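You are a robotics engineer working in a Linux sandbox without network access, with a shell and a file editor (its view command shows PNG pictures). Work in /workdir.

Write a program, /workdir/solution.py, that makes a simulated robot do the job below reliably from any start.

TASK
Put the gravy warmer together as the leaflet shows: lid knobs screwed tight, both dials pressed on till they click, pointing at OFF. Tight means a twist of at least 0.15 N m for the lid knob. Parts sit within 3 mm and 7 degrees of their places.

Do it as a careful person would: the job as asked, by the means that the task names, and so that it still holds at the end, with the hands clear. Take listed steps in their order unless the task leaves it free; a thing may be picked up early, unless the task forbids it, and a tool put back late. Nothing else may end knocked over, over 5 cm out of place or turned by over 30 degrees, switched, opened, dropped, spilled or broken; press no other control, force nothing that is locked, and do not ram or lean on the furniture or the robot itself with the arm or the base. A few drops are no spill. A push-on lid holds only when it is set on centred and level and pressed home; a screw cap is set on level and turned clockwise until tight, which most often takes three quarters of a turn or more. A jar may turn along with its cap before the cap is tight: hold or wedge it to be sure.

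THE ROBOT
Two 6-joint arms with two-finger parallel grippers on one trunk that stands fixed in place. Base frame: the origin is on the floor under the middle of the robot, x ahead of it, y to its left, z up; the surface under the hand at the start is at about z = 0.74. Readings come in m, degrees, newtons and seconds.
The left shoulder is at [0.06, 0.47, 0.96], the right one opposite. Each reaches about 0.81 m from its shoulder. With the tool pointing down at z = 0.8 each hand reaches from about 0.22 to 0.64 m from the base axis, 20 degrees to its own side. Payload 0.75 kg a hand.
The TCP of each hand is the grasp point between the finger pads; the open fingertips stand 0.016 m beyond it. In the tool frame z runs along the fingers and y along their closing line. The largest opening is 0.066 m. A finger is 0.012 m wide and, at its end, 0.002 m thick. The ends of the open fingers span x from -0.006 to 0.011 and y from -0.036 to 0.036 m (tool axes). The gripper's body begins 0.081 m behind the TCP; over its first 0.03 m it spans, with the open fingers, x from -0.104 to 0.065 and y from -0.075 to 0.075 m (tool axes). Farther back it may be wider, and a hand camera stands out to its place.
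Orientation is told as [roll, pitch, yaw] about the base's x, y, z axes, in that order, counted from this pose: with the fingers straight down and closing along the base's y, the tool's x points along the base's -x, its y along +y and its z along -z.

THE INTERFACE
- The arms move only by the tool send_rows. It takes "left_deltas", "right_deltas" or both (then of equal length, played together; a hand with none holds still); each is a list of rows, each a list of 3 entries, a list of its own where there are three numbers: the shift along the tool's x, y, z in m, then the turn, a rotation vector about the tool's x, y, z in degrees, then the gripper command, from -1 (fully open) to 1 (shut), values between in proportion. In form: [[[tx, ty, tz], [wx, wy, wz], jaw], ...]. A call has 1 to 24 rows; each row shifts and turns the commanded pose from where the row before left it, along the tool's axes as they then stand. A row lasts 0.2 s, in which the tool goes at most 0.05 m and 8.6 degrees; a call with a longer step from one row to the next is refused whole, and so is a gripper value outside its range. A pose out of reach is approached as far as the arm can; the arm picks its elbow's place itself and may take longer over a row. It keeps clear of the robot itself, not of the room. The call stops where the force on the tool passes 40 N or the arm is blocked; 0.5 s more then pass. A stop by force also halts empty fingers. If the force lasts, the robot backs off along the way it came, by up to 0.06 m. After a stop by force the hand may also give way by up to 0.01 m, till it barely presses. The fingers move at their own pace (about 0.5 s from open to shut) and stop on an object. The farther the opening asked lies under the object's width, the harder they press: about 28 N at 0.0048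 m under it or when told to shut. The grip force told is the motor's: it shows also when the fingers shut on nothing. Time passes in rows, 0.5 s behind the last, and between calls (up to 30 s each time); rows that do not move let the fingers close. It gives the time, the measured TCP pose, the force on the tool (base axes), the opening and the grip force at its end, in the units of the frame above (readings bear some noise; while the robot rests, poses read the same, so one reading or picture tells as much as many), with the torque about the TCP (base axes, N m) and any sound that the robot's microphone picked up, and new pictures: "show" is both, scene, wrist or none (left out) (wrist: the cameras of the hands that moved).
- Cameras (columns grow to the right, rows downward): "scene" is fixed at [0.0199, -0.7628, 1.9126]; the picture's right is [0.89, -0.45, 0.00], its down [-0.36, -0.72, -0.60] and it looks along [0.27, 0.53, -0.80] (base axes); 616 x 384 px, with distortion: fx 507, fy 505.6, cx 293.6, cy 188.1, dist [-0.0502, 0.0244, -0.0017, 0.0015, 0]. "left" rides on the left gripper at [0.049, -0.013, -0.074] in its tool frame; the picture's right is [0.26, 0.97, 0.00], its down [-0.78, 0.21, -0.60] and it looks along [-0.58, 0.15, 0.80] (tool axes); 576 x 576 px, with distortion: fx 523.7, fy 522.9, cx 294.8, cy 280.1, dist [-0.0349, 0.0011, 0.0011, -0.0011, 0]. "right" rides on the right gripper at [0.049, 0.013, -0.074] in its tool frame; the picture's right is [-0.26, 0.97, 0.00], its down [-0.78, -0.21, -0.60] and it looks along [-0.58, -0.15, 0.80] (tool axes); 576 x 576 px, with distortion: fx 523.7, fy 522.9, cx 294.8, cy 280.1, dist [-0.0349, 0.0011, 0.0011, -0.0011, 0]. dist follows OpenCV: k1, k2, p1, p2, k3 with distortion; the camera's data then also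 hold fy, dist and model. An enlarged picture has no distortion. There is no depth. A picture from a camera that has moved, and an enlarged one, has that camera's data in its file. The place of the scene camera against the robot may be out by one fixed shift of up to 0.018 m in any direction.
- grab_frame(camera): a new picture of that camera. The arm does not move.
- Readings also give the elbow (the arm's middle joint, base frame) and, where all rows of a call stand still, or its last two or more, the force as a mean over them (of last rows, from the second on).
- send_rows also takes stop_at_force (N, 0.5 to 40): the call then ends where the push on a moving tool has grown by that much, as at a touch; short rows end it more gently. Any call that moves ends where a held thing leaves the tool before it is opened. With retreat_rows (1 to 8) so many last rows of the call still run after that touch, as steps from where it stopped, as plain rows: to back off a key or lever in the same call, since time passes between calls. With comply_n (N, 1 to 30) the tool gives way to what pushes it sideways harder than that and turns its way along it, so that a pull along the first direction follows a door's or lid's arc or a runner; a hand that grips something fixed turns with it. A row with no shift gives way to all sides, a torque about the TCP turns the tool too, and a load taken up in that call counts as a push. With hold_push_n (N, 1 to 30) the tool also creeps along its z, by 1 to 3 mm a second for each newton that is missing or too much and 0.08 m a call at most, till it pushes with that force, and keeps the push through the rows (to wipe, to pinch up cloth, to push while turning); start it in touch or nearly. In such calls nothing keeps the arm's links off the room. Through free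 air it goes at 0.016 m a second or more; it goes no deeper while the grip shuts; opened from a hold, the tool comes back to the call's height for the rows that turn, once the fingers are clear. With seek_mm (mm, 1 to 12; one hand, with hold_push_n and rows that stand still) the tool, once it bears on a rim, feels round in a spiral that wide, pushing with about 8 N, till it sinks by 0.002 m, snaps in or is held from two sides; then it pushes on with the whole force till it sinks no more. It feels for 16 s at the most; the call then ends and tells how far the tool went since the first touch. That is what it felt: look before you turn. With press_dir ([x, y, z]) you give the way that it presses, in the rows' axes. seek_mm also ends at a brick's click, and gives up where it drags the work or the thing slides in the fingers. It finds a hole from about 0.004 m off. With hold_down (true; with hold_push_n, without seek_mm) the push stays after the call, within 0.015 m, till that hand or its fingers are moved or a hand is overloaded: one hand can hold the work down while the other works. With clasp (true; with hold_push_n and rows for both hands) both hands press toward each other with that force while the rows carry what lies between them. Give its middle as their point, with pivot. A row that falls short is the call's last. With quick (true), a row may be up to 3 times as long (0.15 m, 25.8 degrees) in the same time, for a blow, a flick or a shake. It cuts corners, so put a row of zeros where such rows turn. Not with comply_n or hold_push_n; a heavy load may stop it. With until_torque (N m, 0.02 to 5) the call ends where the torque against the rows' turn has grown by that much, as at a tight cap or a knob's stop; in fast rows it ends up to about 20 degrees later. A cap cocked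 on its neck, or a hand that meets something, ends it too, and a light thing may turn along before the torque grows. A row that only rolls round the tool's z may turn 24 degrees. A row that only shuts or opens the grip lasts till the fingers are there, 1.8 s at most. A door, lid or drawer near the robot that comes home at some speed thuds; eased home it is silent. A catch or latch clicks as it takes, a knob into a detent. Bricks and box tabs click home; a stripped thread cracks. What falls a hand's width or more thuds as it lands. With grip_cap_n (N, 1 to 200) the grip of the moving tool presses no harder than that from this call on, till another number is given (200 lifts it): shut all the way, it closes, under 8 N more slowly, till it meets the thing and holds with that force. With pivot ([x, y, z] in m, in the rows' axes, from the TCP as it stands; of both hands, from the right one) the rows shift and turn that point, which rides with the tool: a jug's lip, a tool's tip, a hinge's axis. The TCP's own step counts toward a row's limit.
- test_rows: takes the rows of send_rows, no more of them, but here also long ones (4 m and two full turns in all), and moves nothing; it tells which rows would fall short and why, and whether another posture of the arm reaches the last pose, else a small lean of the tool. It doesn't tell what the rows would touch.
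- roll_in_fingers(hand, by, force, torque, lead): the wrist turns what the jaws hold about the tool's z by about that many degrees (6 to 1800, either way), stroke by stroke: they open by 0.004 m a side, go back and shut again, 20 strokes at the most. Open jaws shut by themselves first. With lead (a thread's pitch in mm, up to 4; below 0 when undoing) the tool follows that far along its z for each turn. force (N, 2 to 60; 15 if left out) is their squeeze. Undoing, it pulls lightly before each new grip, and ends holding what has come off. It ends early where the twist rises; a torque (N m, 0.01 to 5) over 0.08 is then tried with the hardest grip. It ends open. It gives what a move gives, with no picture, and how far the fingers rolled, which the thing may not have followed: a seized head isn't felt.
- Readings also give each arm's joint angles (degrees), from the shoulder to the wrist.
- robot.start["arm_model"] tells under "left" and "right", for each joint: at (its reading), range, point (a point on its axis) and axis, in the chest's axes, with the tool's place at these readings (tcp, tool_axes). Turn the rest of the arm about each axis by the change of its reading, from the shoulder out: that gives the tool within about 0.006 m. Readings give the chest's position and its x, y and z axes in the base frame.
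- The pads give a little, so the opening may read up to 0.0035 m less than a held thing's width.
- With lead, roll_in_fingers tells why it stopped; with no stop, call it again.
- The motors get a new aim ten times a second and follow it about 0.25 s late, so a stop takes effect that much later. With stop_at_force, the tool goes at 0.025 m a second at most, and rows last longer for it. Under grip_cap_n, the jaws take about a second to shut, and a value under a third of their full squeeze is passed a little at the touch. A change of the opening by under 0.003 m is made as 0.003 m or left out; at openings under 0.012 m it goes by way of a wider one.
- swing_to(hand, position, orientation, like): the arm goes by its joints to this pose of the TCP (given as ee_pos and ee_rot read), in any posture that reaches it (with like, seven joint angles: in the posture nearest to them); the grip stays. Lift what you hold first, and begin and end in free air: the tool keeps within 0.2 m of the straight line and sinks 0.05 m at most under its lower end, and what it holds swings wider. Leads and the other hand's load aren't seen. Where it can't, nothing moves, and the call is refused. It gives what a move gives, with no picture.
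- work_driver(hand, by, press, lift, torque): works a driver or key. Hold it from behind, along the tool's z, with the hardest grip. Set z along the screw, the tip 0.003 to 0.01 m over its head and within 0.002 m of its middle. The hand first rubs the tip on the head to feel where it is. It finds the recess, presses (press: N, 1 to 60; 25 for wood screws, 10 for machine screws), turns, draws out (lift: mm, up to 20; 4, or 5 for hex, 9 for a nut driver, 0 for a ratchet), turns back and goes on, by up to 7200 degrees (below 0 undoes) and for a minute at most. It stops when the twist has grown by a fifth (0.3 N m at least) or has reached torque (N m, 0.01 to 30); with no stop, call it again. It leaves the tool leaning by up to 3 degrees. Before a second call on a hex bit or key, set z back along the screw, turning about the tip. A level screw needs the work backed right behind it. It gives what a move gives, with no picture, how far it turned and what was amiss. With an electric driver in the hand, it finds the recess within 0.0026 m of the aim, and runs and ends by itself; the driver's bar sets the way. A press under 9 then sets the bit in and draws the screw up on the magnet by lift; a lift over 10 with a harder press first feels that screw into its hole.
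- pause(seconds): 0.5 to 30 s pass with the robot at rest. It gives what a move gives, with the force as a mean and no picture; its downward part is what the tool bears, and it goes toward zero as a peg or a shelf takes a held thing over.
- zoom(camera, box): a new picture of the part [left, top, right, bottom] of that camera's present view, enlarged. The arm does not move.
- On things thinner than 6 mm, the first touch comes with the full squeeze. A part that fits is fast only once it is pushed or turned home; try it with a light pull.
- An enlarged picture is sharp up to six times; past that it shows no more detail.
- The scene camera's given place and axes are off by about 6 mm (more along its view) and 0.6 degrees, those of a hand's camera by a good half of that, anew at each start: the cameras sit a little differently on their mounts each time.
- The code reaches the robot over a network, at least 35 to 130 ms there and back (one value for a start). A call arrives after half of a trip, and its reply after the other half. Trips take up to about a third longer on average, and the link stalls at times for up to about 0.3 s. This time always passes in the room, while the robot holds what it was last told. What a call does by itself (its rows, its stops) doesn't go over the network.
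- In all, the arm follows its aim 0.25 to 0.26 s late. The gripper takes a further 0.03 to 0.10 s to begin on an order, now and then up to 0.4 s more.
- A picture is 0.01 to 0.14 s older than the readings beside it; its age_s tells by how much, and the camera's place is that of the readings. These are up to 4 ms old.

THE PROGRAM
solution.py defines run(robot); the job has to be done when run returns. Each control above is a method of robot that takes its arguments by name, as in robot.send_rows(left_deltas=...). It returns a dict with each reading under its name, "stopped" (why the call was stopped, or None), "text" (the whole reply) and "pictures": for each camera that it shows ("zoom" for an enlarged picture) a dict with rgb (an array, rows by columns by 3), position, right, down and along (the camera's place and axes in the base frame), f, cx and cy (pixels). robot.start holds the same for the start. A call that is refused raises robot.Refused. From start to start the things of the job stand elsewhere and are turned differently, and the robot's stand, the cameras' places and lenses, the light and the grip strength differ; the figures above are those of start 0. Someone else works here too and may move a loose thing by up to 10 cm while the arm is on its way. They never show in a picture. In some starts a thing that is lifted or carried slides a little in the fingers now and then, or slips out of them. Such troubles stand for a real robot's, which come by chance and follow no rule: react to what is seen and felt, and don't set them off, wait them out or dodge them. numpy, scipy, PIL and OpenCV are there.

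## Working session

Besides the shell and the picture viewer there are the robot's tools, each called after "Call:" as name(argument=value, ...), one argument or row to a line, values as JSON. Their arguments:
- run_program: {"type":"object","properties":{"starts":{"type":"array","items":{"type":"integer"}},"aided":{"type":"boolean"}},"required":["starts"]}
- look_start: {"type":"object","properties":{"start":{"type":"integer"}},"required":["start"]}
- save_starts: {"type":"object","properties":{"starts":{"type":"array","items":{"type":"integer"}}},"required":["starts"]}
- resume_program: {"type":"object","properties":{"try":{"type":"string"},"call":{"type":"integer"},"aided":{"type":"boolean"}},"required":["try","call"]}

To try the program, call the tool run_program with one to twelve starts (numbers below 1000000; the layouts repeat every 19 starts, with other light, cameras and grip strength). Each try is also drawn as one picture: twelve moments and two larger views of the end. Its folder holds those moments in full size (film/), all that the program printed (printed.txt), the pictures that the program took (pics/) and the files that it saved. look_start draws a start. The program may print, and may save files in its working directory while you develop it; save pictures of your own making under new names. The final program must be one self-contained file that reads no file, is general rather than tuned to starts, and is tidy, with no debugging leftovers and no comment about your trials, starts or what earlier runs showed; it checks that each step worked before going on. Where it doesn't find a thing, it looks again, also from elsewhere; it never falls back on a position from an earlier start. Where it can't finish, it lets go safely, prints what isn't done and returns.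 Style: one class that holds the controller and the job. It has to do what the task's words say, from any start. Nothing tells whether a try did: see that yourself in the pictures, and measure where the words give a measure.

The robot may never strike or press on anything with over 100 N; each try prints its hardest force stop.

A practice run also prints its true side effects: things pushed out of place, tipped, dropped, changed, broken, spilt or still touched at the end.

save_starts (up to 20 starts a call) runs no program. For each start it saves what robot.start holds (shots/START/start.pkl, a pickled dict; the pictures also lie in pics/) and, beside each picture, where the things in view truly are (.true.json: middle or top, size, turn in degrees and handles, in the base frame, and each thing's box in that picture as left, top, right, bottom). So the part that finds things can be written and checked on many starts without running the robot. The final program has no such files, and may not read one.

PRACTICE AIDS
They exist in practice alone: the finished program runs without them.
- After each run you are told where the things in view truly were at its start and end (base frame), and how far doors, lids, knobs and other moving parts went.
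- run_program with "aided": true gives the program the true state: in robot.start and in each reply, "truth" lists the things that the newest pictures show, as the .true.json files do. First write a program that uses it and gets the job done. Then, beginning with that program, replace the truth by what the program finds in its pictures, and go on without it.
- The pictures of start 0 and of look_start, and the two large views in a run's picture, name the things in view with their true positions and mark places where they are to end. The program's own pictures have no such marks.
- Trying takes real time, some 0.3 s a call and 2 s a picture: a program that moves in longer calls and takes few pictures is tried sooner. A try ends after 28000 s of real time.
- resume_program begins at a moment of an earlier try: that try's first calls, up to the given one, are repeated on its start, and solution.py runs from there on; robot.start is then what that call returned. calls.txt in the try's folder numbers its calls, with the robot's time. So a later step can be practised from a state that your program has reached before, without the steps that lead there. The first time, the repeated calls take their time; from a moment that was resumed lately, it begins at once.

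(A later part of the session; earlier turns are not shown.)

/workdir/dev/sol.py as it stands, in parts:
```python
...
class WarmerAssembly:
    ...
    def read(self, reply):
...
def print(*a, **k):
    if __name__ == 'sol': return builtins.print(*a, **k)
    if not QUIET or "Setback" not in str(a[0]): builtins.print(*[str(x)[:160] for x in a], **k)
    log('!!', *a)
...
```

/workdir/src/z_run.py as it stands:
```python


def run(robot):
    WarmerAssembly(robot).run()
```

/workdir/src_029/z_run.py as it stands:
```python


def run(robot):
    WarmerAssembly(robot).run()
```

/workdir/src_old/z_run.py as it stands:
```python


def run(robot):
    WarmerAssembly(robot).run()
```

Call:
run_program(
  starts=[565193,698917,581708,564515,634246,733294,238364,231833,639328,594318,786219,766387],
)

```text
start 565193: the program ran to its end; ended at 1956 s after 1258 calls; force stops 0; side effects: none; picture: runs/037_start565193/film.png
truly, at the start (base frame, m): gravy warmer middle [0.463, -0.012, 0.786], turned -16.0 degrees; red crock middle [0.564, 0.296, 0.79], turned -94.0 degrees; crock lid middle [0.352, 0.32, 0.772], turned -120.0 degrees; knob collar middle [0.574, 0.429, 0.757], turned 109.0 degrees; cream crock middle [0.555, -0.247, 0.79], turned -90.0 degrees; crock lid middle [0.402, -0.247, 0.772], turned -90.0 degrees; lid knob middle [0.497, 0.417, 0.765], turned -94.0 degrees; heat dial middle [0.385, 0.473, 0.749], turned 70.0 degrees; heat dial middle [0.42, -0.44, 0.749], turned -100.0 degrees; right crock board middle [0.48, -0.285, 0.746], turned -90.0 degrees; left crock board middle [0.492, 0.339, 0.746], turned -94.0 degrees; warmer leaflet middle [0.764, -0.019, 0.873], turned -90.0 degrees
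truly, at the end (base frame, m): gravy warmer middle [0.463, -0.012, 0.786], turned -16.0 degrees; red crock middle [0.397, 0.03, 0.808], turned -151.0 degrees; crock lid middle [0.398, 0.03, 0.858], turned 101.0 degrees; knob collar middle [0.398, 0.03, 0.865], turned -111.0 degrees; cream crock middle [0.54, -0.009, 0.808], turned -69.0 degrees; crock lid middle [0.542, -0.008, 0.858], turned -128.0 degrees; knob collar middle [0.542, -0.008, 0.865], turned 35.0 degrees; lid knob middle [0.398, 0.03, 0.883], turned 77.0 degrees; heat dial middle [0.372, -0.06, 0.831], turned -15.0 degrees; lid knob middle [0.542, -0.008, 0.883], turned 26.0 degrees; heat dial middle [0.516, -0.1, 0.831], turned -15.0 degrees; blue napkin middle [0.496, -0.59, 0.759], its own corners [[0.532, -0.484, 0.741], [0.586, -0.597, 0.741], [0.408, -0.671, 0.742], [0.48, -0.6, 0.784]], 24% lying open; left crock board middle [0.492, 0.339, 0.746], turned -94.0 degrees; right crock board middle [0.48, -0.285, 0.746], turned -90.0 degrees
The gravy warmer is put together.

start 698917: the program ran to its end; ended at 2562 s after 1533 calls; force stops 0; side effects: none; picture: runs/037_start698917/film.png
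truly, at the start (base frame, m): gravy warmer middle [0.524, 0.02, 0.786], turned -172.0 degrees; red crock middle [0.607, 0.287, 0.79], turned -95.0 degrees; crock lid middle [0.409, 0.315, 0.772], turned 159.0 degrees; knob collar middle [0.594, 0.417, 0.757], turned -23.0 degrees; cream crock middle [0.699, -0.342, 0.787], turned 98.0 degrees; crock lid middle [0.446, -0.301, 0.772], turned 174.0 degrees; knob collar middle [0.595, -0.248, 0.757], turned 30.0 degrees; lid knob middle [0.542, 0.409, 0.765], turned -95.0 degrees; heat dial middle [0.448, 0.458, 0.756], turned 135.0 degrees; lid knob middle [0.571, -0.387, 0.765], turned -15.0 degrees; heat dial middle [0.478, -0.444, 0.755], turned -78.0 degrees
truly, at the end (base frame, m): gravy warmer middle [0.523, 0.02, 0.786], turned -172.0 degrees; red crock middle [0.601, 0.008, 0.808], turned 176.0 degrees; crock lid middle [0.602, 0.007, 0.858], turned -87.0 degrees; knob collar middle [0.601, 0.008, 0.865], turned -65.0 degrees; cream crock middle [0.452, -0.015, 0.808], turned 94.0 degrees; crock lid middle [0.453, -0.014, 0.858], turned 62.0 degrees; knob collar middle [0.453, -0.015, 0.865], turned -126.0 degrees; lid knob middle [0.602, 0.007, 0.883], turned -25.0 degrees; heat dial middle [0.588, 0.1, 0.831], turned -169.0 degrees; lid knob middle [0.453, -0.014, 0.883], turned -128.0 degrees; blue napkin middle [0.546, -0.59, 0.759], its own corners [[0.582, -0.485, 0.741], [0.636, -0.597, 0.741], [0.457, -0.671, 0.742], [0.53, -0.6, 0.784]], 24% lying open; right crock board middle [0.523, -0.32, 0.746], turned -87.0 degrees; left crock board middle [0.535, 0.331, 0.746], turned -95.0 degrees
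Setback: the collar is not at the fingers.
Setback: the fingers missed the knob.
Setback: the fingers missed the knob.
Setback: the fingers missed the knob.
The gravy warmer is put together.

start 581708: the program ran to its end; ended at 1790 s after 1181 calls; force stops 0; side effects: none; picture: runs/037_start581708/film.png
truly, at the start (base frame, m): gravy warmer middle [0.409, 0.07, 0.786], turned -113.0 degrees; red crock middle [0.505, 0.337, 0.79], turned -90.0 degrees; crock lid middle [0.352, 0.337, 0.772], turned -90.0 degrees; knob collar middle [0.523, 0.455, 0.757], turned -30.0 degrees; cream crock middle [0.505, -0.197, 0.79], turned -90.0 degrees; crock lid middle [0.352, -0.197, 0.772], turned -90.0 degrees; knob collar middle [0.548, -0.291, 0.757], turned -159.0 degrees; lid knob middle [0.415, 0.467, 0.765], turned -26.0 degrees; heat dial middle [0.291, 0.511, 0.755], turned 11.0 degrees; lid knob middle [0.504, -0.391, 0.753], turned -136.0 degrees; heat dial middle [0.38, -0.329, 0.761], turned -102.0 degrees; right crock board middle [0.43, -0.235, 0.746], turned -90.0 degrees; left crock board middle [0.43, 0.375, 0.746], turned -90.0 degrees
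truly, at the end (base frame, m): gravy warmer middle [0.409, 0.07, 0.786], turned -114.0 degrees; red crock middle [0.462, 0.13, 0.808], turned -114.0 degrees; crock lid middle [0.462, 0.128, 0.858], turned 101.0 degrees; cream crock middle [0.401, -0.008, 0.808], turned -94.0 degrees; crock lid middle [0.402, -0.007, 0.858], turned 48.0 degrees; knob collar middle [0.402, -0.007, 0.865], turned 54.0 degrees; lid knob middle [0.462, 0.128, 0.883], turned 123.0 degrees; heat dial middle [0.375, 0.167, 0.831], turned -114.0 degrees; lid knob middle [0.402, -0.007, 0.883], turned 133.0 degrees; blue napkin middle [0.446, -0.54, 0.759], its own corners [[0.482, -0.435, 0.741], [0.536, -0.547, 0.741], [0.357, -0.621, 0.742], [0.43, -0.55, 0.784]], 24% lying open; left crock board middle [0.43, 0.375, 0.746], turned -90.0 degrees; right crock board middle [0.43, -0.235, 0.746], turned -90.0 degrees
The gravy warmer is put together.

start 564515: the program ran to its end; ended at 1884 s after 1214 calls; force stops 1, the hardest at 40 N; side effects: none; picture: runs/037_start564515/film.png
truly, at the start (base frame, m): gravy warmer middle [0.523, -0.066, 0.786], turned 13.0 degrees; red crock middle [0.598, 0.243, 0.79], turned -94.0 degrees; crock lid middle [0.446, 0.175, 0.772], turned 19.0 degrees; knob collar middle [0.62, 0.344, 0.757], turned 61.0 degrees; cream crock middle [0.605, -0.297, 0.79], turned -90.0 degrees; crock lid middle [0.452, -0.297, 0.772], turned -90.0 degrees; knob collar middle [0.729, -0.355, 0.745], turned -165.0 degrees; lid knob middle [0.558, 0.362, 0.765], turned 173.0 degrees; heat dial middle [0.424, 0.3, 0.761], turned -77.0 degrees; lid knob middle [0.62, -0.477, 0.753], turned -159.0 degrees; heat dial middle [0.426,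 -0.438, 0.761], turned -52.0 degrees; left crock board middle [0.526, 0.286, 0.746], turned -94.0 degrees; blue napkin middle [0.546, -0.64, 0.759], its own corners [[0.582, -0.534, 0.741], [0.636, -0.647, 0.741], [0.458, -0.721, 0.742], [0.53, -0.65, 0.784]], 24% lying open
truly, at the end (base frame, m): gravy warmer middle [0.523, -0.066, 0.786], turned 12.0 degrees; red crock middle [0.443, -0.058, 0.808], turned -105.0 degrees; crock lid middle [0.444, -0.058, 0.858], turned -77.0 degrees; knob collar middle [0.445, -0.057, 0.865], turned -159.0 degrees; cream crock middle [0.591, -0.027, 0.808], turned -117.0 degrees; crock lid middle [0.591, -0.026, 0.858], turned 80.0 degrees; knob collar middle [0.59, -0.026, 0.865], turned 106.0 degrees; lid knob middle [0.444, -0.058, 0.883], turned 34.0 degrees; heat dial middle [0.464, -0.151, 0.831], turned 11.0 degrees; lid knob middle [0.591, -0.026, 0.883], turned 142.0 degrees; heat dial middle [0.611, -0.118, 0.831], turned 14.0 degrees; right crock board middle [0.53, -0.335, 0.746], turned -90.0 degrees; left crock board middle [0.526, 0.286, 0.746], turned -94.0 degrees; blue napkin middle [0.546, -0.64, 0.759], its own corners [[0.582, -0.534, 0.741], [0.636, -0.647, 0.741], [0.458, -0.721, 0.742], [0.53, -0.65, 0.784]], 24% lying open
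Setback: the right arm was stopped: stopped in row 3 (right hand): the force on the tool passed its limit at 40 N (the readings are from after the stop); the commanded pose is now the measured one.
The gravy warmer is put together.

start 634246: the program ran to its end; ended at 2297 s after 1479 calls; force stops 0; side effects: none; picture: runs/037_start634246/film.png
truly, at the start (base frame, m): gravy warmer middle [0.463, 0.108, 0.786], turned -13.0 degrees; red crock middle [0.555, 0.387, 0.79], turned -90.0 degrees; crock lid middle [0.398, 0.425, 0.772], turned 95.0 degrees; knob collar middle [0.555, 0.503, 0.757], turned -90.0 degrees; cream crock middle [0.62, -0.202, 0.786], turned 170.0 degrees; crock lid middle [0.355, -0.141, 0.772], turned -48.0 degrees; knob collar middle [0.617, -0.31, 0.745], turned -49.0 degrees; lid knob middle [0.504, 0.529, 0.765], turned -35.0 degrees; heat dial middle [0.393, 0.548, 0.755], turned 82.0 degrees; lid knob middle [0.419, -0.258, 0.765], turned -151.0 degrees; heat dial middle [0.307, -0.256, 0.761], turned -112.0 degrees; right crock board middle [0.445, -0.175, 0.746], turned -92.0 degrees; left crock board middle [0.48, 0.425, 0.746], turned -90.0 degrees
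truly, at the end (base frame, m): gravy warmer middle [0.48, 0.162, 0.786], turned -14.0 degrees; red crock middle [0.413, 0.204, 0.808], turned -153.0 degrees; crock lid middle [0.413, 0.203, 0.858], turned -137.0 degrees; knob collar middle [0.413, 0.203, 0.865], turned 40.0 degrees; cream crock middle [0.56, 0.167, 0.808], turned -177.0 degrees; crock lid middle [0.56, 0.167, 0.858], turned 135.0 degrees; knob collar middle [0.559, 0.167, 0.865], turned -114.0 degrees; lid knob middle [0.413, 0.203, 0.883], turned 61.0 degrees; heat dial middle [0.536, 0.076, 0.831], turned -15.0 degrees; lid knob middle [0.56, 0.167, 0.883], turned 67.0 degrees; heat dial middle [0.39, 0.112, 0.831], turned -17.0 degrees; blue napkin middle [0.496, -0.49, 0.759], its own corners [[0.532, -0.384, 0.741], [0.586, -0.497, 0.741], [0.408, -0.571, 0.742], [0.48, -0.5, 0.784]], 24% lying open; left crock board middle [0.48, 0.425, 0.746], turned -90.0 degrees; right crock board middle [0.445, -0.175, 0.746], turned -92.0 degrees
Setback: the crock does not show in the fingers.
Setback: the right arm cannot get at the crock.
Setback: the right arm cannot get at the crock.
Setback: the crock does not show in the fingers.
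Setback: the left arm was stopped: stopped in row 7 (left hand): the held thing left the tool; the commanded pose is now the measured one.
The gravy warmer is put together.

start 733294: the program ran to its end; ended at 1954 s after 1292 calls; force stops 0; side effects: none; picture: runs/037_start733294/film.png
truly, at the start (base frame, m): gravy warmer middle [0.542, -0.052, 0.786], turned -89.0 degrees; red crock middle [0.546, 0.238, 0.79], turned -82.0 degrees; crock lid middle [0.335, 0.192, 0.772], turned -56.0 degrees; knob collar middle [0.531, 0.353, 0.757], turned -82.0 degrees; cream crock middle [0.555, -0.297, 0.79], turned -90.0 degrees; crock lid middle [0.402, -0.297, 0.772], turned -90.0 degrees; knob collar middle [0.416, -0.517, 0.745], turned 107.0 degrees; lid knob middle [0.456, 0.343, 0.765], turned -82.0 degrees; heat dial middle [0.282, 0.353, 0.755], turned -92.0 degrees; lid knob middle [0.522, -0.503, 0.753], turned -128.0 degrees; heat dial middle [0.467, -0.425, 0.761], turned -76.0 degrees; right crock board middle [0.48, -0.335, 0.746], turned -90.0 degrees; left crock board middle [0.467, 0.266, 0.746], turned -82.0 degrees
truly, at the end (base frame, m): gravy warmer middle [0.543, -0.052, 0.786], turned -89.0 degrees; red crock middle [0.565, 0.024, 0.808], turned -63.0 degrees; crock lid middle [0.566, 0.023, 0.858], turned 64.0 degrees; knob collar middle [0.566, 0.024, 0.865], turned 140.0 degrees; cream crock middle [0.567, -0.126, 0.808], turned -116.0 degrees; crock lid middle [0.569, -0.125, 0.858], turned 48.0 degrees; knob collar middle [0.569, -0.125, 0.865], turned 40.0 degrees; heat dial middle [0.471, 0.022, 0.831], turned -89.0 degrees; lid knob middle [0.569, -0.125, 0.883], turned 136.0 degrees; right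 crock board middle [0.48, -0.335, 0.746], turned -90.0 degrees; blue napkin middle [0.496, -0.64, 0.759], its own corners [[0.532, -0.535, 0.741], [0.586, -0.647, 0.741], [0.407, -0.721, 0.742], [0.48, -0.65, 0.784]], 24% lying open; left crock board middle [0.467, 0.266, 0.746], turned -82.0 degrees
The gravy warmer is put together.

start 238364: the program ran to its end; ended at 2106 s after 1319 calls; force stops 0; side effects: none; picture: runs/037_start238364/film.png
truly, at the start (base frame, m): gravy warmer middle [0.446, 0.126, 0.786], turned 169.0 degrees; red crock middle [0.535, 0.357, 0.79], turned -165.0 degrees; crock lid middle [0.345, 0.367, 0.772], turned -138.0 degrees; cream crock middle [0.554, -0.145, 0.79], turned -97.0 degrees; crock lid middle [0.376, -0.139, 0.772], turned 7.0 degrees; knob collar middle [0.371, -0.333, 0.745], turned -15.0 degrees; lid knob middle [0.498, 0.515, 0.765], turned 2.0 degrees; heat dial middle [0.396, 0.481, 0.761], turned -52.0 degrees; lid knob middle [0.551, -0.306, 0.753], turned -154.0 degrees; heat dial middle [0.386, -0.241, 0.761], turned -27.0 degrees; right crock board middle [0.475, -0.173, 0.746], turned -97.0 degrees; left crock board middle [0.478, 0.435, 0.746], turned -82.0 degrees
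truly, at the end (base frame, m): gravy warmer middle [0.446, 0.126, 0.786], turned 169.0 degrees; red crock middle [0.515, 0.09, 0.808], turned 170.0 degrees; crock lid middle [0.367, 0.117, 0.858], turned -70.0 degrees; knob collar middle [0.515, 0.089, 0.865], turned -56.0 degrees; cream crock middle [0.367, 0.116, 0.808], turned -126.0 degrees; crock lid middle [0.515, 0.089, 0.858], turned 123.0 degrees; knob collar middle [0.368, 0.117, 0.865], turned 178.0 degrees; lid knob middle [0.515, 0.089, 0.883], turned 168.0 degrees; heat dial middle [0.385, 0.209, 0.831], turned 171.0 degrees; lid knob middle [0.367, 0.117, 0.883], turned 74.0 degrees; heat dial middle [0.532, 0.181, 0.831], turned 170.0 degrees; blue napkin middle [0.496, -0.49, 0.759], its own corners [[0.532, -0.385, 0.741], [0.586, -0.497, 0.741], [0.407, -0.571, 0.742], [0.48, -0.5, 0.784]], 24% lying open; left crock board middle [0.478, 0.435, 0.746], turned -82.0 degrees; right crock board middle [0.475, -0.173, 0.746], turned -97.0 degrees
Setback: the lid is not where it was.
Setback: the right arm was stopped: stopped in row 6 (right hand): the held thing left the tool; the commanded pose is now the measured one.
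Setback: the left arm was stopped: stopped in row 12 (left hand): the held thing left the tool; the commanded pose is now the measured one.
The gravy warmer is put together.

start 231833: the program ran to its end; ended at 1973 s after 1345 calls; force stops 0; side effects: none; picture: runs/037_start231833/film.png
truly, at the start (base frame, m): gravy warmer middle [0.557, 0.067, 0.786], turned -110.0 degrees; red crock middle [0.609, 0.338, 0.79], turned -89.0 degrees; crock lid middle [0.448, 0.348, 0.772], turned -87.0 degrees; knob collar middle [0.606, 0.435, 0.757], turned 96.0 degrees; cream crock middle [0.611, -0.226, 0.79], turned -90.0 degrees; crock lid middle [0.405, -0.231, 0.772], turned 119.0 degrees; knob collar middle [0.466, -0.351, 0.757], turned -13.0 degrees; lid knob middle [0.52, 0.467, 0.765], turned -87.0 degrees; heat dial middle [0.375, 0.485, 0.761], turned 148.0 degrees; lid knob middle [0.496, -0.41, 0.753], turned 176.0 degrees; heat dial middle [0.417, -0.357, 0.761], turned 134.0 degrees; right crock board middle [0.536, -0.264, 0.746], turned -90.0 degrees; left crock board middle [0.524, 0.389, 0.746], turned -87.0 degrees
truly, at the end (base frame, m): gravy warmer middle [0.557, 0.067, 0.786], turned -109.0 degrees; red crock middle [0.604, 0.13, 0.808], turned 178.0 degrees; crock lid middle [0.604, 0.13, 0.858], turned 151.0 degrees; knob collar middle [0.605, 0.13, 0.865], turned -81.0 degrees; cream crock middle [0.554, -0.011, 0.808], turned -143.0 degrees; crock lid middle [0.554, -0.012, 0.858], turned -4.0 degrees; knob collar middle [0.554, -0.011, 0.865], turned -68.0 degrees; lid knob middle [0.604, 0.13, 0.883], turned 119.0 degrees; heat dial middle [0.516, 0.161, 0.831], turned -111.0 degrees; lid knob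 middle [0.554, -0.012, 0.883], turned 70.0 degrees; heat dial middle [0.466, 0.02, 0.831], turned -109.0 degrees; blue napkin middle [0.546, -0.54, 0.759], its own corners [[0.582, -0.435, 0.741], [0.636, -0.547, 0.741], [0.457, -0.621, 0.742], [0.53, -0.55, 0.784]], 24% lying open; left crock board middle [0.524, 0.389, 0.746], turned -87.0 degrees; right crock board middle [0.536, -0.264, 0.746], turned -90.0 degrees
Setback: the left arm was stopped: stopped in row 7 (left hand): the held thing left the tool; the commanded pose is now the measured one.
The gravy warmer is put together.

start 639328: the program ran to its end; ended at 2025 s after 1340 calls; force stops 0; side effects: none; picture: runs/037_start639328/film.png
truly, at the start (base frame, m): gravy warmer middle [0.528, 0.052, 0.786], turned 0.0 degrees; red crock middle [0.611, 0.297, 0.79], turned -83.0 degrees; crock lid middle [0.459, 0.277, 0.772], turned -83.0 degrees; knob collar middle [0.581, 0.42, 0.757], turned -23.0 degrees; cream crock middle [0.59, -0.218, 0.79], turned -96.0 degrees; crock lid middle [0.395, -0.198, 0.772], turned -153.0 degrees; knob collar middle [0.616, -0.446, 0.745], turned 84.0 degrees; lid knob middle [0.522, 0.402, 0.765], turned -83.0 degrees; heat dial middle [0.403, 0.361, 0.761], turned -77.0 degrees; lid knob middle [0.528, -0.35, 0.765], turned 152.0 degrees; heat dial middle [0.334, -0.352, 0.749], turned 175.0 degrees; left crock board middle [0.532, 0.325, 0.746], turned -83.0 degrees; right crock board middle [0.511, -0.248, 0.746], turned -96.0 degrees
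truly, at the end (base frame, m): gravy warmer middle [0.527, 0.052, 0.786], turned 0.0 degrees; red crock middle [0.453, 0.077, 0.808], turned -119.0 degrees; crock lid middle [0.604, 0.076, 0.858], turned 159.0 degrees; knob collar middle [0.604, 0.076, 0.865], turned -149.0 degrees; cream crock middle [0.603, 0.077, 0.808], turned -120.0 degrees; crock lid middle [0.453, 0.076, 0.858], turned 130.0 degrees; knob collar middle [0.452, 0.076, 0.865], turned 37.0 degrees; lid knob middle [0.604, 0.076, 0.883], turned 133.0 degrees; heat dial middle [0.453, -0.018, 0.831], turned 0.0 degrees; lid knob middle [0.453, 0.076, 0.883], turned 81.0 degrees; blue napkin middle [0.546, -0.59, 0.759], its own corners [[0.582, -0.484, 0.741], [0.636, -0.597, 0.741], [0.458, -0.671, 0.742], [0.53, -0.6, 0.784]], 24% lying open; left crock board middle [0.532, 0.325, 0.746], turned -83.0 degrees; right crock board middle [0.511, -0.248, 0.746], turned -96.0 degrees
Setback: the dial has not clicked home at OFF.
Setback: the dial has not clicked home at OFF.
The gravy warmer is put together.

start 594318: the program ran to its end; ended at 1868 s after 1217 calls; force stops 0; side effects: none; picture: runs/037_start594318/film.png
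truly, at the start (base frame, m): gravy warmer middle [0.53, -0.003, 0.786], turned -93.0 degrees; red crock middle [0.559, 0.296, 0.79], turned -97.0 degrees; crock lid middle [0.407, 0.315, 0.772], turned -97.0 degrees; knob collar middle [0.573, 0.411, 0.757], turned -97.0 degrees; cream crock middle [0.555, -0.247, 0.79], turned -90.0 degrees; crock lid middle [0.334, -0.267, 0.772], turned 57.0 degrees; knob collar middle [0.72, -0.293, 0.745], turned 48.0 degrees; lid knob middle [0.499, 0.42, 0.765], turned -97.0 degrees; heat dial middle [0.451, 0.448, 0.761], turned 179.0 degrees; lid knob middle [0.429, -0.433, 0.753], turned -24.0 degrees; heat dial middle [0.336, -0.404, 0.756], turned -148.0 degrees; left crock board middle [0.489, 0.343, 0.746], turned -97.0 degrees; right crock board middle [0.48, -0.285, 0.746], turned -90.0 degrees
truly, at the end (base frame, m): gravy warmer middle [0.53, -0.003, 0.786], turned -93.0 degrees; red crock middle [0.557, 0.07, 0.808], turned -119.0 degrees; crock lid middle [0.559, 0.07, 0.858], turned -41.0 degrees; cream crock middle [0.549, -0.08, 0.808], turned -134.0 degrees; crock lid middle [0.549, -0.078, 0.858], turned 121.0 degrees; knob collar middle [0.549, -0.078, 0.865], turned -162.0 degrees; lid knob middle [0.559, 0.07, 0.883], turned -62.0 degrees; lid knob middle [0.549, -0.078, 0.883], turned 172.0 degrees; heat dial middle [0.456, -0.075, 0.831], turned -94.0 degrees; blue napkin middle [0.496, -0.59, 0.759], its own corners [[0.532, -0.484, 0.741], [0.586, -0.597, 0.741], [0.408, -0.671, 0.742], [0.48, -0.6, 0.784]], 24% lying open; left crock board middle [0.489, 0.343, 0.746], turned -97.0 degrees; right crock board middle [0.48, -0.285, 0.746], turned -90.0 degrees
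Setback: the knob is not where it was.
The gravy warmer is put together.

start 786219: the program ran to its end; ended at 1899 s after 1194 calls; force stops 0; side effects: none; picture: runs/037_start786219/film.png
truly, at the start (base frame, m): gravy warmer middle [0.483, 0.015, 0.786], turned -172.0 degrees; red crock middle [0.563, 0.25, 0.79], turned 82.0 degrees; crock lid middle [0.39, 0.25, 0.772], turned -91.0 degrees; knob collar middle [0.546, 0.363, 0.757], turned -91.0 degrees; cream crock middle [0.559, -0.291, 0.79], turned -91.0 degrees; crock lid middle [0.406, -0.29, 0.772], turned -91.0 degrees; knob collar middle [0.547, -0.495, 0.745], turned 164.0 degrees; lid knob middle [0.465, 0.356, 0.765], turned 117.0 degrees; heat dial middle [0.309, 0.371, 0.755], turned 47.0 degrees; lid knob middle [0.479, -0.494, 0.753], turned 109.0 degrees; heat dial middle [0.353, -0.479, 0.749], turned 48.0 degrees; right crock board middle [0.484, -0.328, 0.746], turned -91.0 degrees; left crock board middle [0.469, 0.286, 0.746], turned -91.0 degrees; warmer leaflet middle [0.775, -0.081, 0.873], turned -85.0 degrees
truly, at the end (base frame, m): gravy warmer middle [0.423, -0.047, 0.786], turned -176.0 degrees; red crock middle [0.499, -0.065, 0.808], turned -21.0 degrees; crock lid middle [0.35, -0.076, 0.858], turned 43.0 degrees; knob collar middle [0.5, -0.065, 0.865], turned 71.0 degrees; cream crock middle [0.349, -0.077, 0.808], turned -94.0 degrees; crock lid middle [0.5, -0.065, 0.858], turned 14.0 degrees; knob collar middle [0.35, -0.076, 0.865], turned 21.0 degrees; lid knob middle [0.35, -0.076, 0.883], turned -34.0 degrees; heat dial middle [0.494, 0.027, 0.831], turned -176.0 degrees; lid knob middle [0.5, -0.065, 0.883], turned 17.0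 degrees; heat dial middle [0.344, 0.018, 0.831], turned -177.0 degrees; right crock board middle [0.484, -0.328, 0.746], turned -91.0 degrees; blue napkin middle [0.496, -0.64, 0.759], its own corners [[0.532, -0.535, 0.741], [0.586, -0.647, 0.741], [0.407, -0.721, 0.742], [0.48, -0.65, 0.784]], 24% lying open; left crock board middle [0.469, 0.286, 0.746], turned -91.0 degrees
The gravy warmer is put together.

start 766387: the program ran to its end; ended at 2062 s after 1412 calls; force stops 0; side effects: none; picture: runs/037_start766387/film.png
truly, at the start (base frame, m): gravy warmer middle [0.466, 0.044, 0.786], turned 155.0 degrees; red crock middle [0.546, 0.289, 0.79], turned -92.0 degrees; crock lid middle [0.317, 0.305, 0.772], turned -142.0 degrees; knob collar middle [0.551, 0.404, 0.757], turned -92.0 degrees; cream crock middle [0.567, -0.187, 0.79], turned 93.0 degrees; crock lid middle [0.402, -0.247, 0.772], turned -90.0 degrees; knob collar middle [0.345, -0.344, 0.757], turned -145.0 degrees; lid knob middle [0.476, 0.407, 0.765], turned -92.0 degrees; heat dial middle [0.415, 0.438, 0.761], turned -150.0 degrees; lid knob middle [0.513, -0.448, 0.753], turned 133.0 degrees; heat dial middle [0.372, -0.422, 0.749], turned -43.0 degrees; right crock board middle [0.48, -0.285, 0.746], turned -90.0 degrees; left crock board middle [0.473, 0.33, 0.746], turned -92.0 degrees
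truly, at the end (base frame, m): gravy warmer middle [0.466, 0.044, 0.786], turned 155.0 degrees; red crock middle [0.525, -0.009, 0.808], turned -96.0 degrees; crock lid middle [0.389, 0.053, 0.858], turned 113.0 degrees; knob collar middle [0.389, 0.053, 0.865], turned 15.0 degrees; cream crock middle [0.389, 0.054, 0.808], turned 99.0 degrees; crock lid middle [0.526, -0.009, 0.858], turned 4.0 degrees; knob collar middle [0.525, -0.009, 0.865], turned -30.0 degrees; lid knob middle [0.389, 0.053, 0.883], turned 62.0 degrees; heat dial middle [0.563, 0.076, 0.831], turned 157.0 degrees; lid knob middle [0.526, -0.009, 0.883], turned -102.0 degrees; heat dial middle [0.427, 0.139, 0.831], turned 156.0 degrees; blue napkin middle [0.496, -0.59, 0.759], its own corners [[0.532, -0.485, 0.741], [0.586, -0.597, 0.741], [0.407, -0.671, 0.742], [0.48, -0.6, 0.784]], 24% lying open; left crock board middle [0.473, 0.33, 0.746], turned -92.0 degrees; right crock board middle [0.48, -0.285, 0.746], turned -90.0 degrees
The gravy warmer is put together.
```

```bash
cd /workdir && cmp solution.py <(cat src/[a-y]_*.py src/z_run.py) && echo same && ls runs/037_start564515 && ls runs/037_start564515/pics | tail -8 && ls runs/037_start564515/film && head -5 runs/037_start564515/calls.txt | cut -c1-300 && for d in runs/037_*; do echo "== $d"; grep -n -i -E "thud|click|snap|crack|stopped|left the tool" $d/calls.txt | cut -c1-260; done; cat dev/last.py
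```

```text
same
calls.txt
film
film.png
pics
printed.txt
solution.py
993_zoom.json
993_zoom.png
994_zoom.json
994_zoom.png
995_zoom.json
995_zoom.png
998_zoom.json
998_zoom.png
00_0s.png
01_47s.png
02_98s.png
03_170s.png
04_267s.png
05_411s.png
06_674s.png
07_830s.png
08_1023s.png
09_1259s.png
10_1548s.png
11_1884s.png
1 0.8 s swing_to
2 4.8 s send_rows
3 5.6 s swing_to
4 8.8 s send_rows
5 11.4 s send_rows
== runs/037_start231833
== runs/037_start238364
== runs/037_start564515
== runs/037_start565193
== runs/037_start581708
== runs/037_start594318
== runs/037_start634246
== runs/037_start639328
== runs/037_start698917
== runs/037_start733294
== runs/037_start766387
== runs/037_start786219
from off import *
ims=[]
for s in sys.argv[1:]:
    L=load(sorted(glob.glob('/workdir/runs/*_start'+s))[-1].split('/')[-1]); V=L['views']
    W=shift(*L['state'][24:27])@turn(z=L['state'][27])
    pick={}
    for i,d in enumerate(V[:-1]):
        if d['tag'].endswith('inspect') and not d['fits'] and V[i+1]['fits']:
            f=V[i+1]['fits'][0]; pick[f[0],(inverse(W)@f[1])[0,3]>0]=d
    ims+=[label(cv2.imread(d['file'])[::-1,::-1].copy(),'%s #%d'%(s,d['n']),30,1.1) for k,d in sorted(pick.items(),key=lambda x:x[0])]
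    print(s,' '.join('%s%s%s'%(p.kind[:2],(inverse(W)@p.pose)[:3,3]-(SHAFTS if p.kind=='dial' else WELLS)[p.station]-UP*(KINDS[p.kind].seat-KINDS[p.kind].sinks),'%.0f'%wrap(L['state'][27]-heading(p.pose[:3,0])) if p.kind=='dial' else '') for p in L['parts']))
sheet(ims,4,330)
```

View /workdir/runs/037_start698917/film.png

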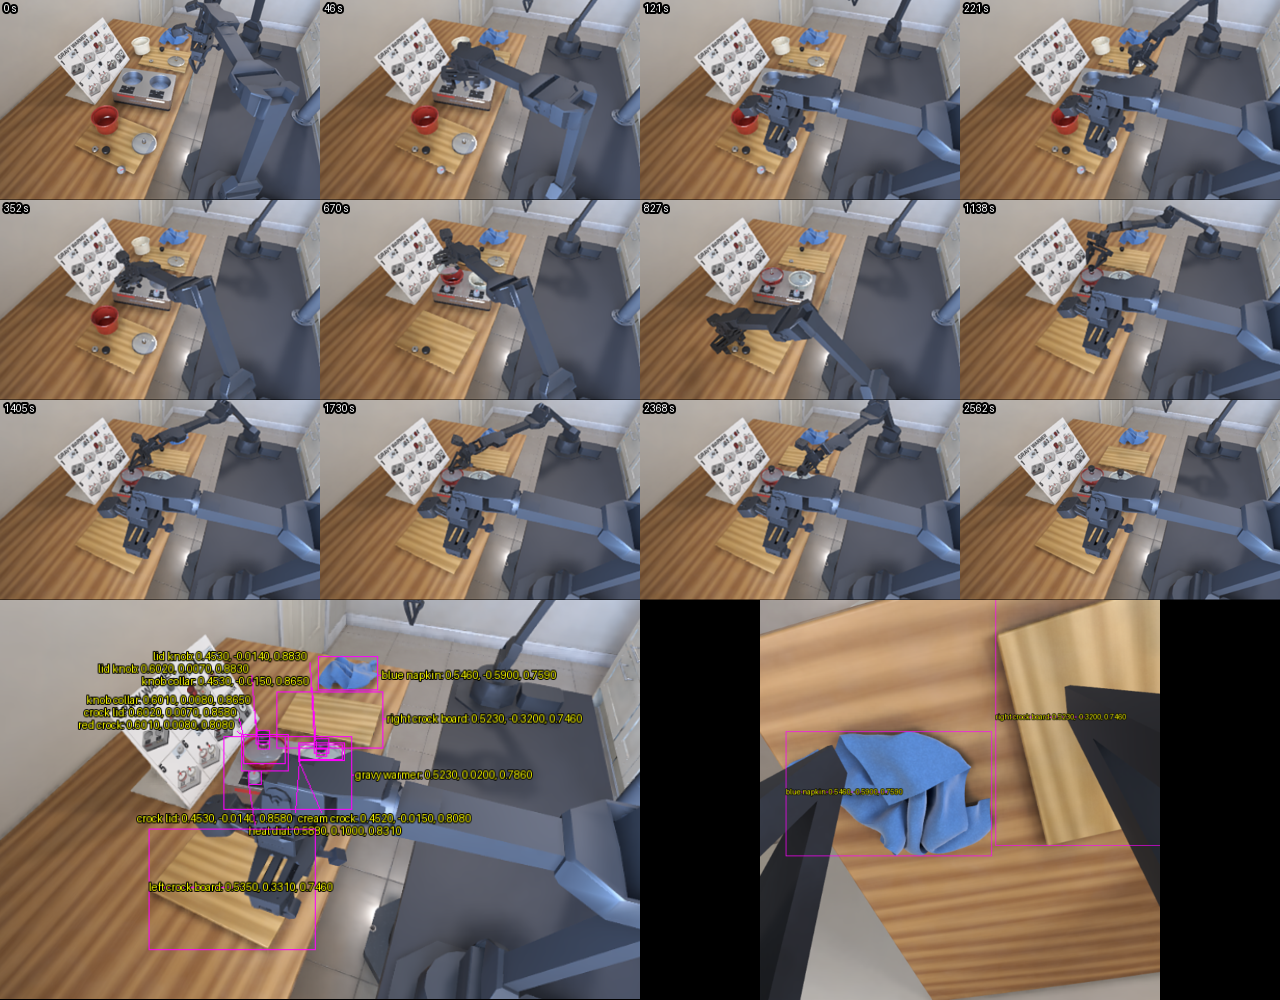

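```bash
cd /workdir && cat > dev/tail.py <<'E'
import sys,glob,cv2,json,numpy as np
n=int(sys.argv[1]); size=int(sys.argv[2]); rows=[]
for s in sys.argv[4:]:
    d=sorted(glob.glob('/workdir/runs/*_start'+s))[-1]
    fs=sorted(glob.glob(d+'/pics/*_zoom.png'),key=lambda f:int(f.split('/')[-1].split('_')[0]))[-n:]
    ims=[]
    for f in fs:
        im=cv2.resize(cv2.imread(f)[::-1,::-1],(size,size),interpolation=cv2.INTER_AREA)
        cv2.putText(im,s+' '+f.split('/')[-1].split('_')[0],(2,12),0,0.42,(0,255,255),1)
        ims.append(im)
    rows+=[np.hstack(ims[:n//2]),np.hstack(ims[n//2:])]
cv2.imwrite(sys.argv[3],np.vstack(rows))
E
python3 dev/tail.py 16 170 v/tail_a.png 698917 581708 733294 639328 594318
```

```text
(no output)
```

View /workdir/v/tail_a.png

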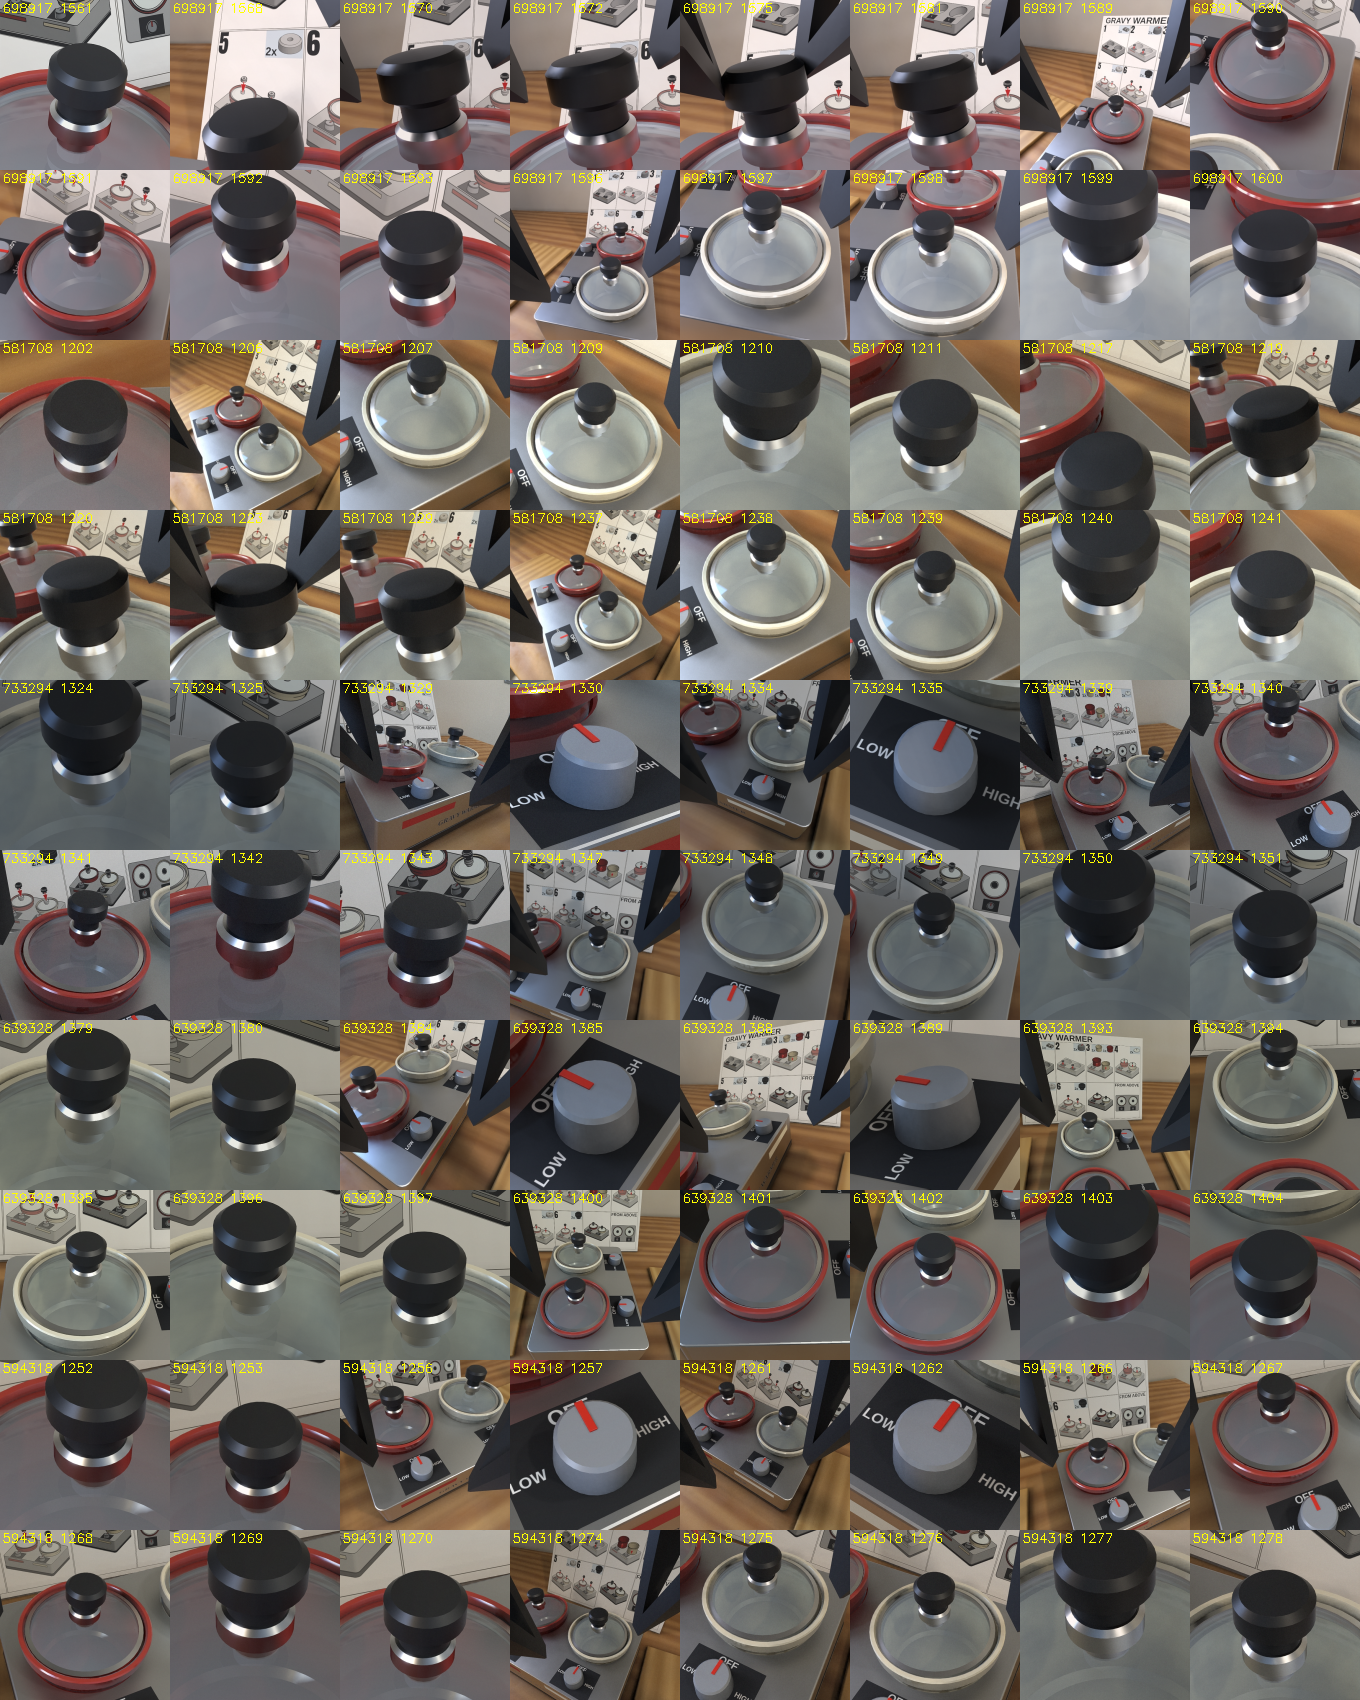

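```bash
cd /workdir && python3 - <<'E'
import glob,json
for d in sorted(glob.glob('runs/037_*')):
    C=[l.split() for l in open(d+'/calls.txt')]
    print(d,len(C),[(c[0],c[1]) for p,c in zip(C[3:],C[4:]) if c[3]=='swing_to' and p[3]=='send_rows'])
print(open('runs/037_start564515/pics/998_zoom.json').read())
E
cat runs/037_start564515/printed.txt; ls runs/037_start564515/pics | sort -n | tail -2; tail -3 runs/037_start564515/calls.txt; grep -c zoom runs/037_start564515/calls.txt; ls runs/037_start564515/pics/*zoom.png | wc -l
```

```text
runs/037_start231833 1345 [('375', '509.6')]
runs/037_start238364 1319 [('435', '645.2'), ('615', '912.9')]
runs/037_start564515 1214 [('302', '426.1')]
runs/037_start565193 1258 []
runs/037_start581708 1181 []
runs/037_start594318 1217 []
runs/037_start634246 1479 [('589', '925.6')]
runs/037_start639328 1340 []
runs/037_start698917 1533 []
runs/037_start733294 1292 []
runs/037_start766387 1412 []
runs/037_start786219 1194 []
{"position": [0.4717, 0.3447, 0.9357], "right": [0.0091, 0.9989, 0.0451], "down": [0.7712, -0.0358, 0.6355], "along": [0.6365, 0.0291, -0.7708], "f": 1681.8, "cx": 273.8, "cy": 563.5, "age_s": 0.076}
Setback: the right arm was stopped: stopped in row 3 (right hand): the force on the tool passed its limit at 40 N (the readings are from after the stop); the commanded pose is now the measured one.
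The gravy warmer is put together.
1276_zoom.json
1276_zoom.png
1212 1879.9 s send_rows
1213 1880.9 s send_rows
1214 1884.3 s send_rows
308
308
```

```bash
cd /workdir && cat > dev/around.py <<'E'
import sys,glob,cv2,numpy as np
out,size,before,after=sys.argv[1],int(sys.argv[2]),int(sys.argv[3]),int(sys.argv[4]); rows=[]
for a in sys.argv[5:]:
    s,call=a.split(':'); d=sorted(glob.glob('/workdir/runs/*_start'+s))[-1]
    fs=sorted(glob.glob(d+'/pics/*_zoom.png'),key=lambda f:int(f.split('/')[-1].split('_')[0]))
    Z=[c for c in (l.split() for l in open(d+'/calls.txt')) if c[3]=='zoom']
    k=sum(int(c[0])<int(call) for c in Z); ims=[]
    for f,c in list(zip(fs,Z))[k-before:k+after]:
        im=cv2.resize(cv2.imread(f)[::-1,::-1],(size,size),interpolation=cv2.INTER_AREA)
        cv2.putText(im,'%s #%s %ss'%(s,c[0],c[1]),(2,12),0,0.42,(0,255,255),1); ims.append(im)
    h=len(ims)//2; rows+=[np.hstack(ims[:h]),np.hstack(ims[h:])]
cv2.imwrite(out,np.vstack(rows))
E
python3 dev/around.py v/inc_a.png 210 6 6 564515:302 && python3 dev/around.py v/inc_b.png 190 3 9 231833:375 238364:435 238364:615 634246:589; sed -n 285,310p runs/037_start564515/calls.txt | tr '\n' ';'
```

```text
285 409.3 s pause;286 410.1 s swing_to;287 410.2 s zoom;288 411.4 s send_rows;289 412.8 s send_rows;290 414.8 s send_rows;291 416.2 s send_rows;292 417.0 s send_rows;293 418.5 s send_rows;294 418.6 s zoom;295 420.2 s send_rows;296 420.4 s zoom;297 422.0 s send_rows;298 422.1 s zoom;299 423.7 s send_rows;300 423.8 s zoom;301 425.1 s send_rows;302 426.1 s swing_to;303 426.9 s send_rows;304 427.9 s send_rows;305 430.2 s send_rows;306 431.0 s send_rows;307 432.9 s send_rows;308 435.7 s send_rows;309 437.1 s pause;310 437.2 s zoom;
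```

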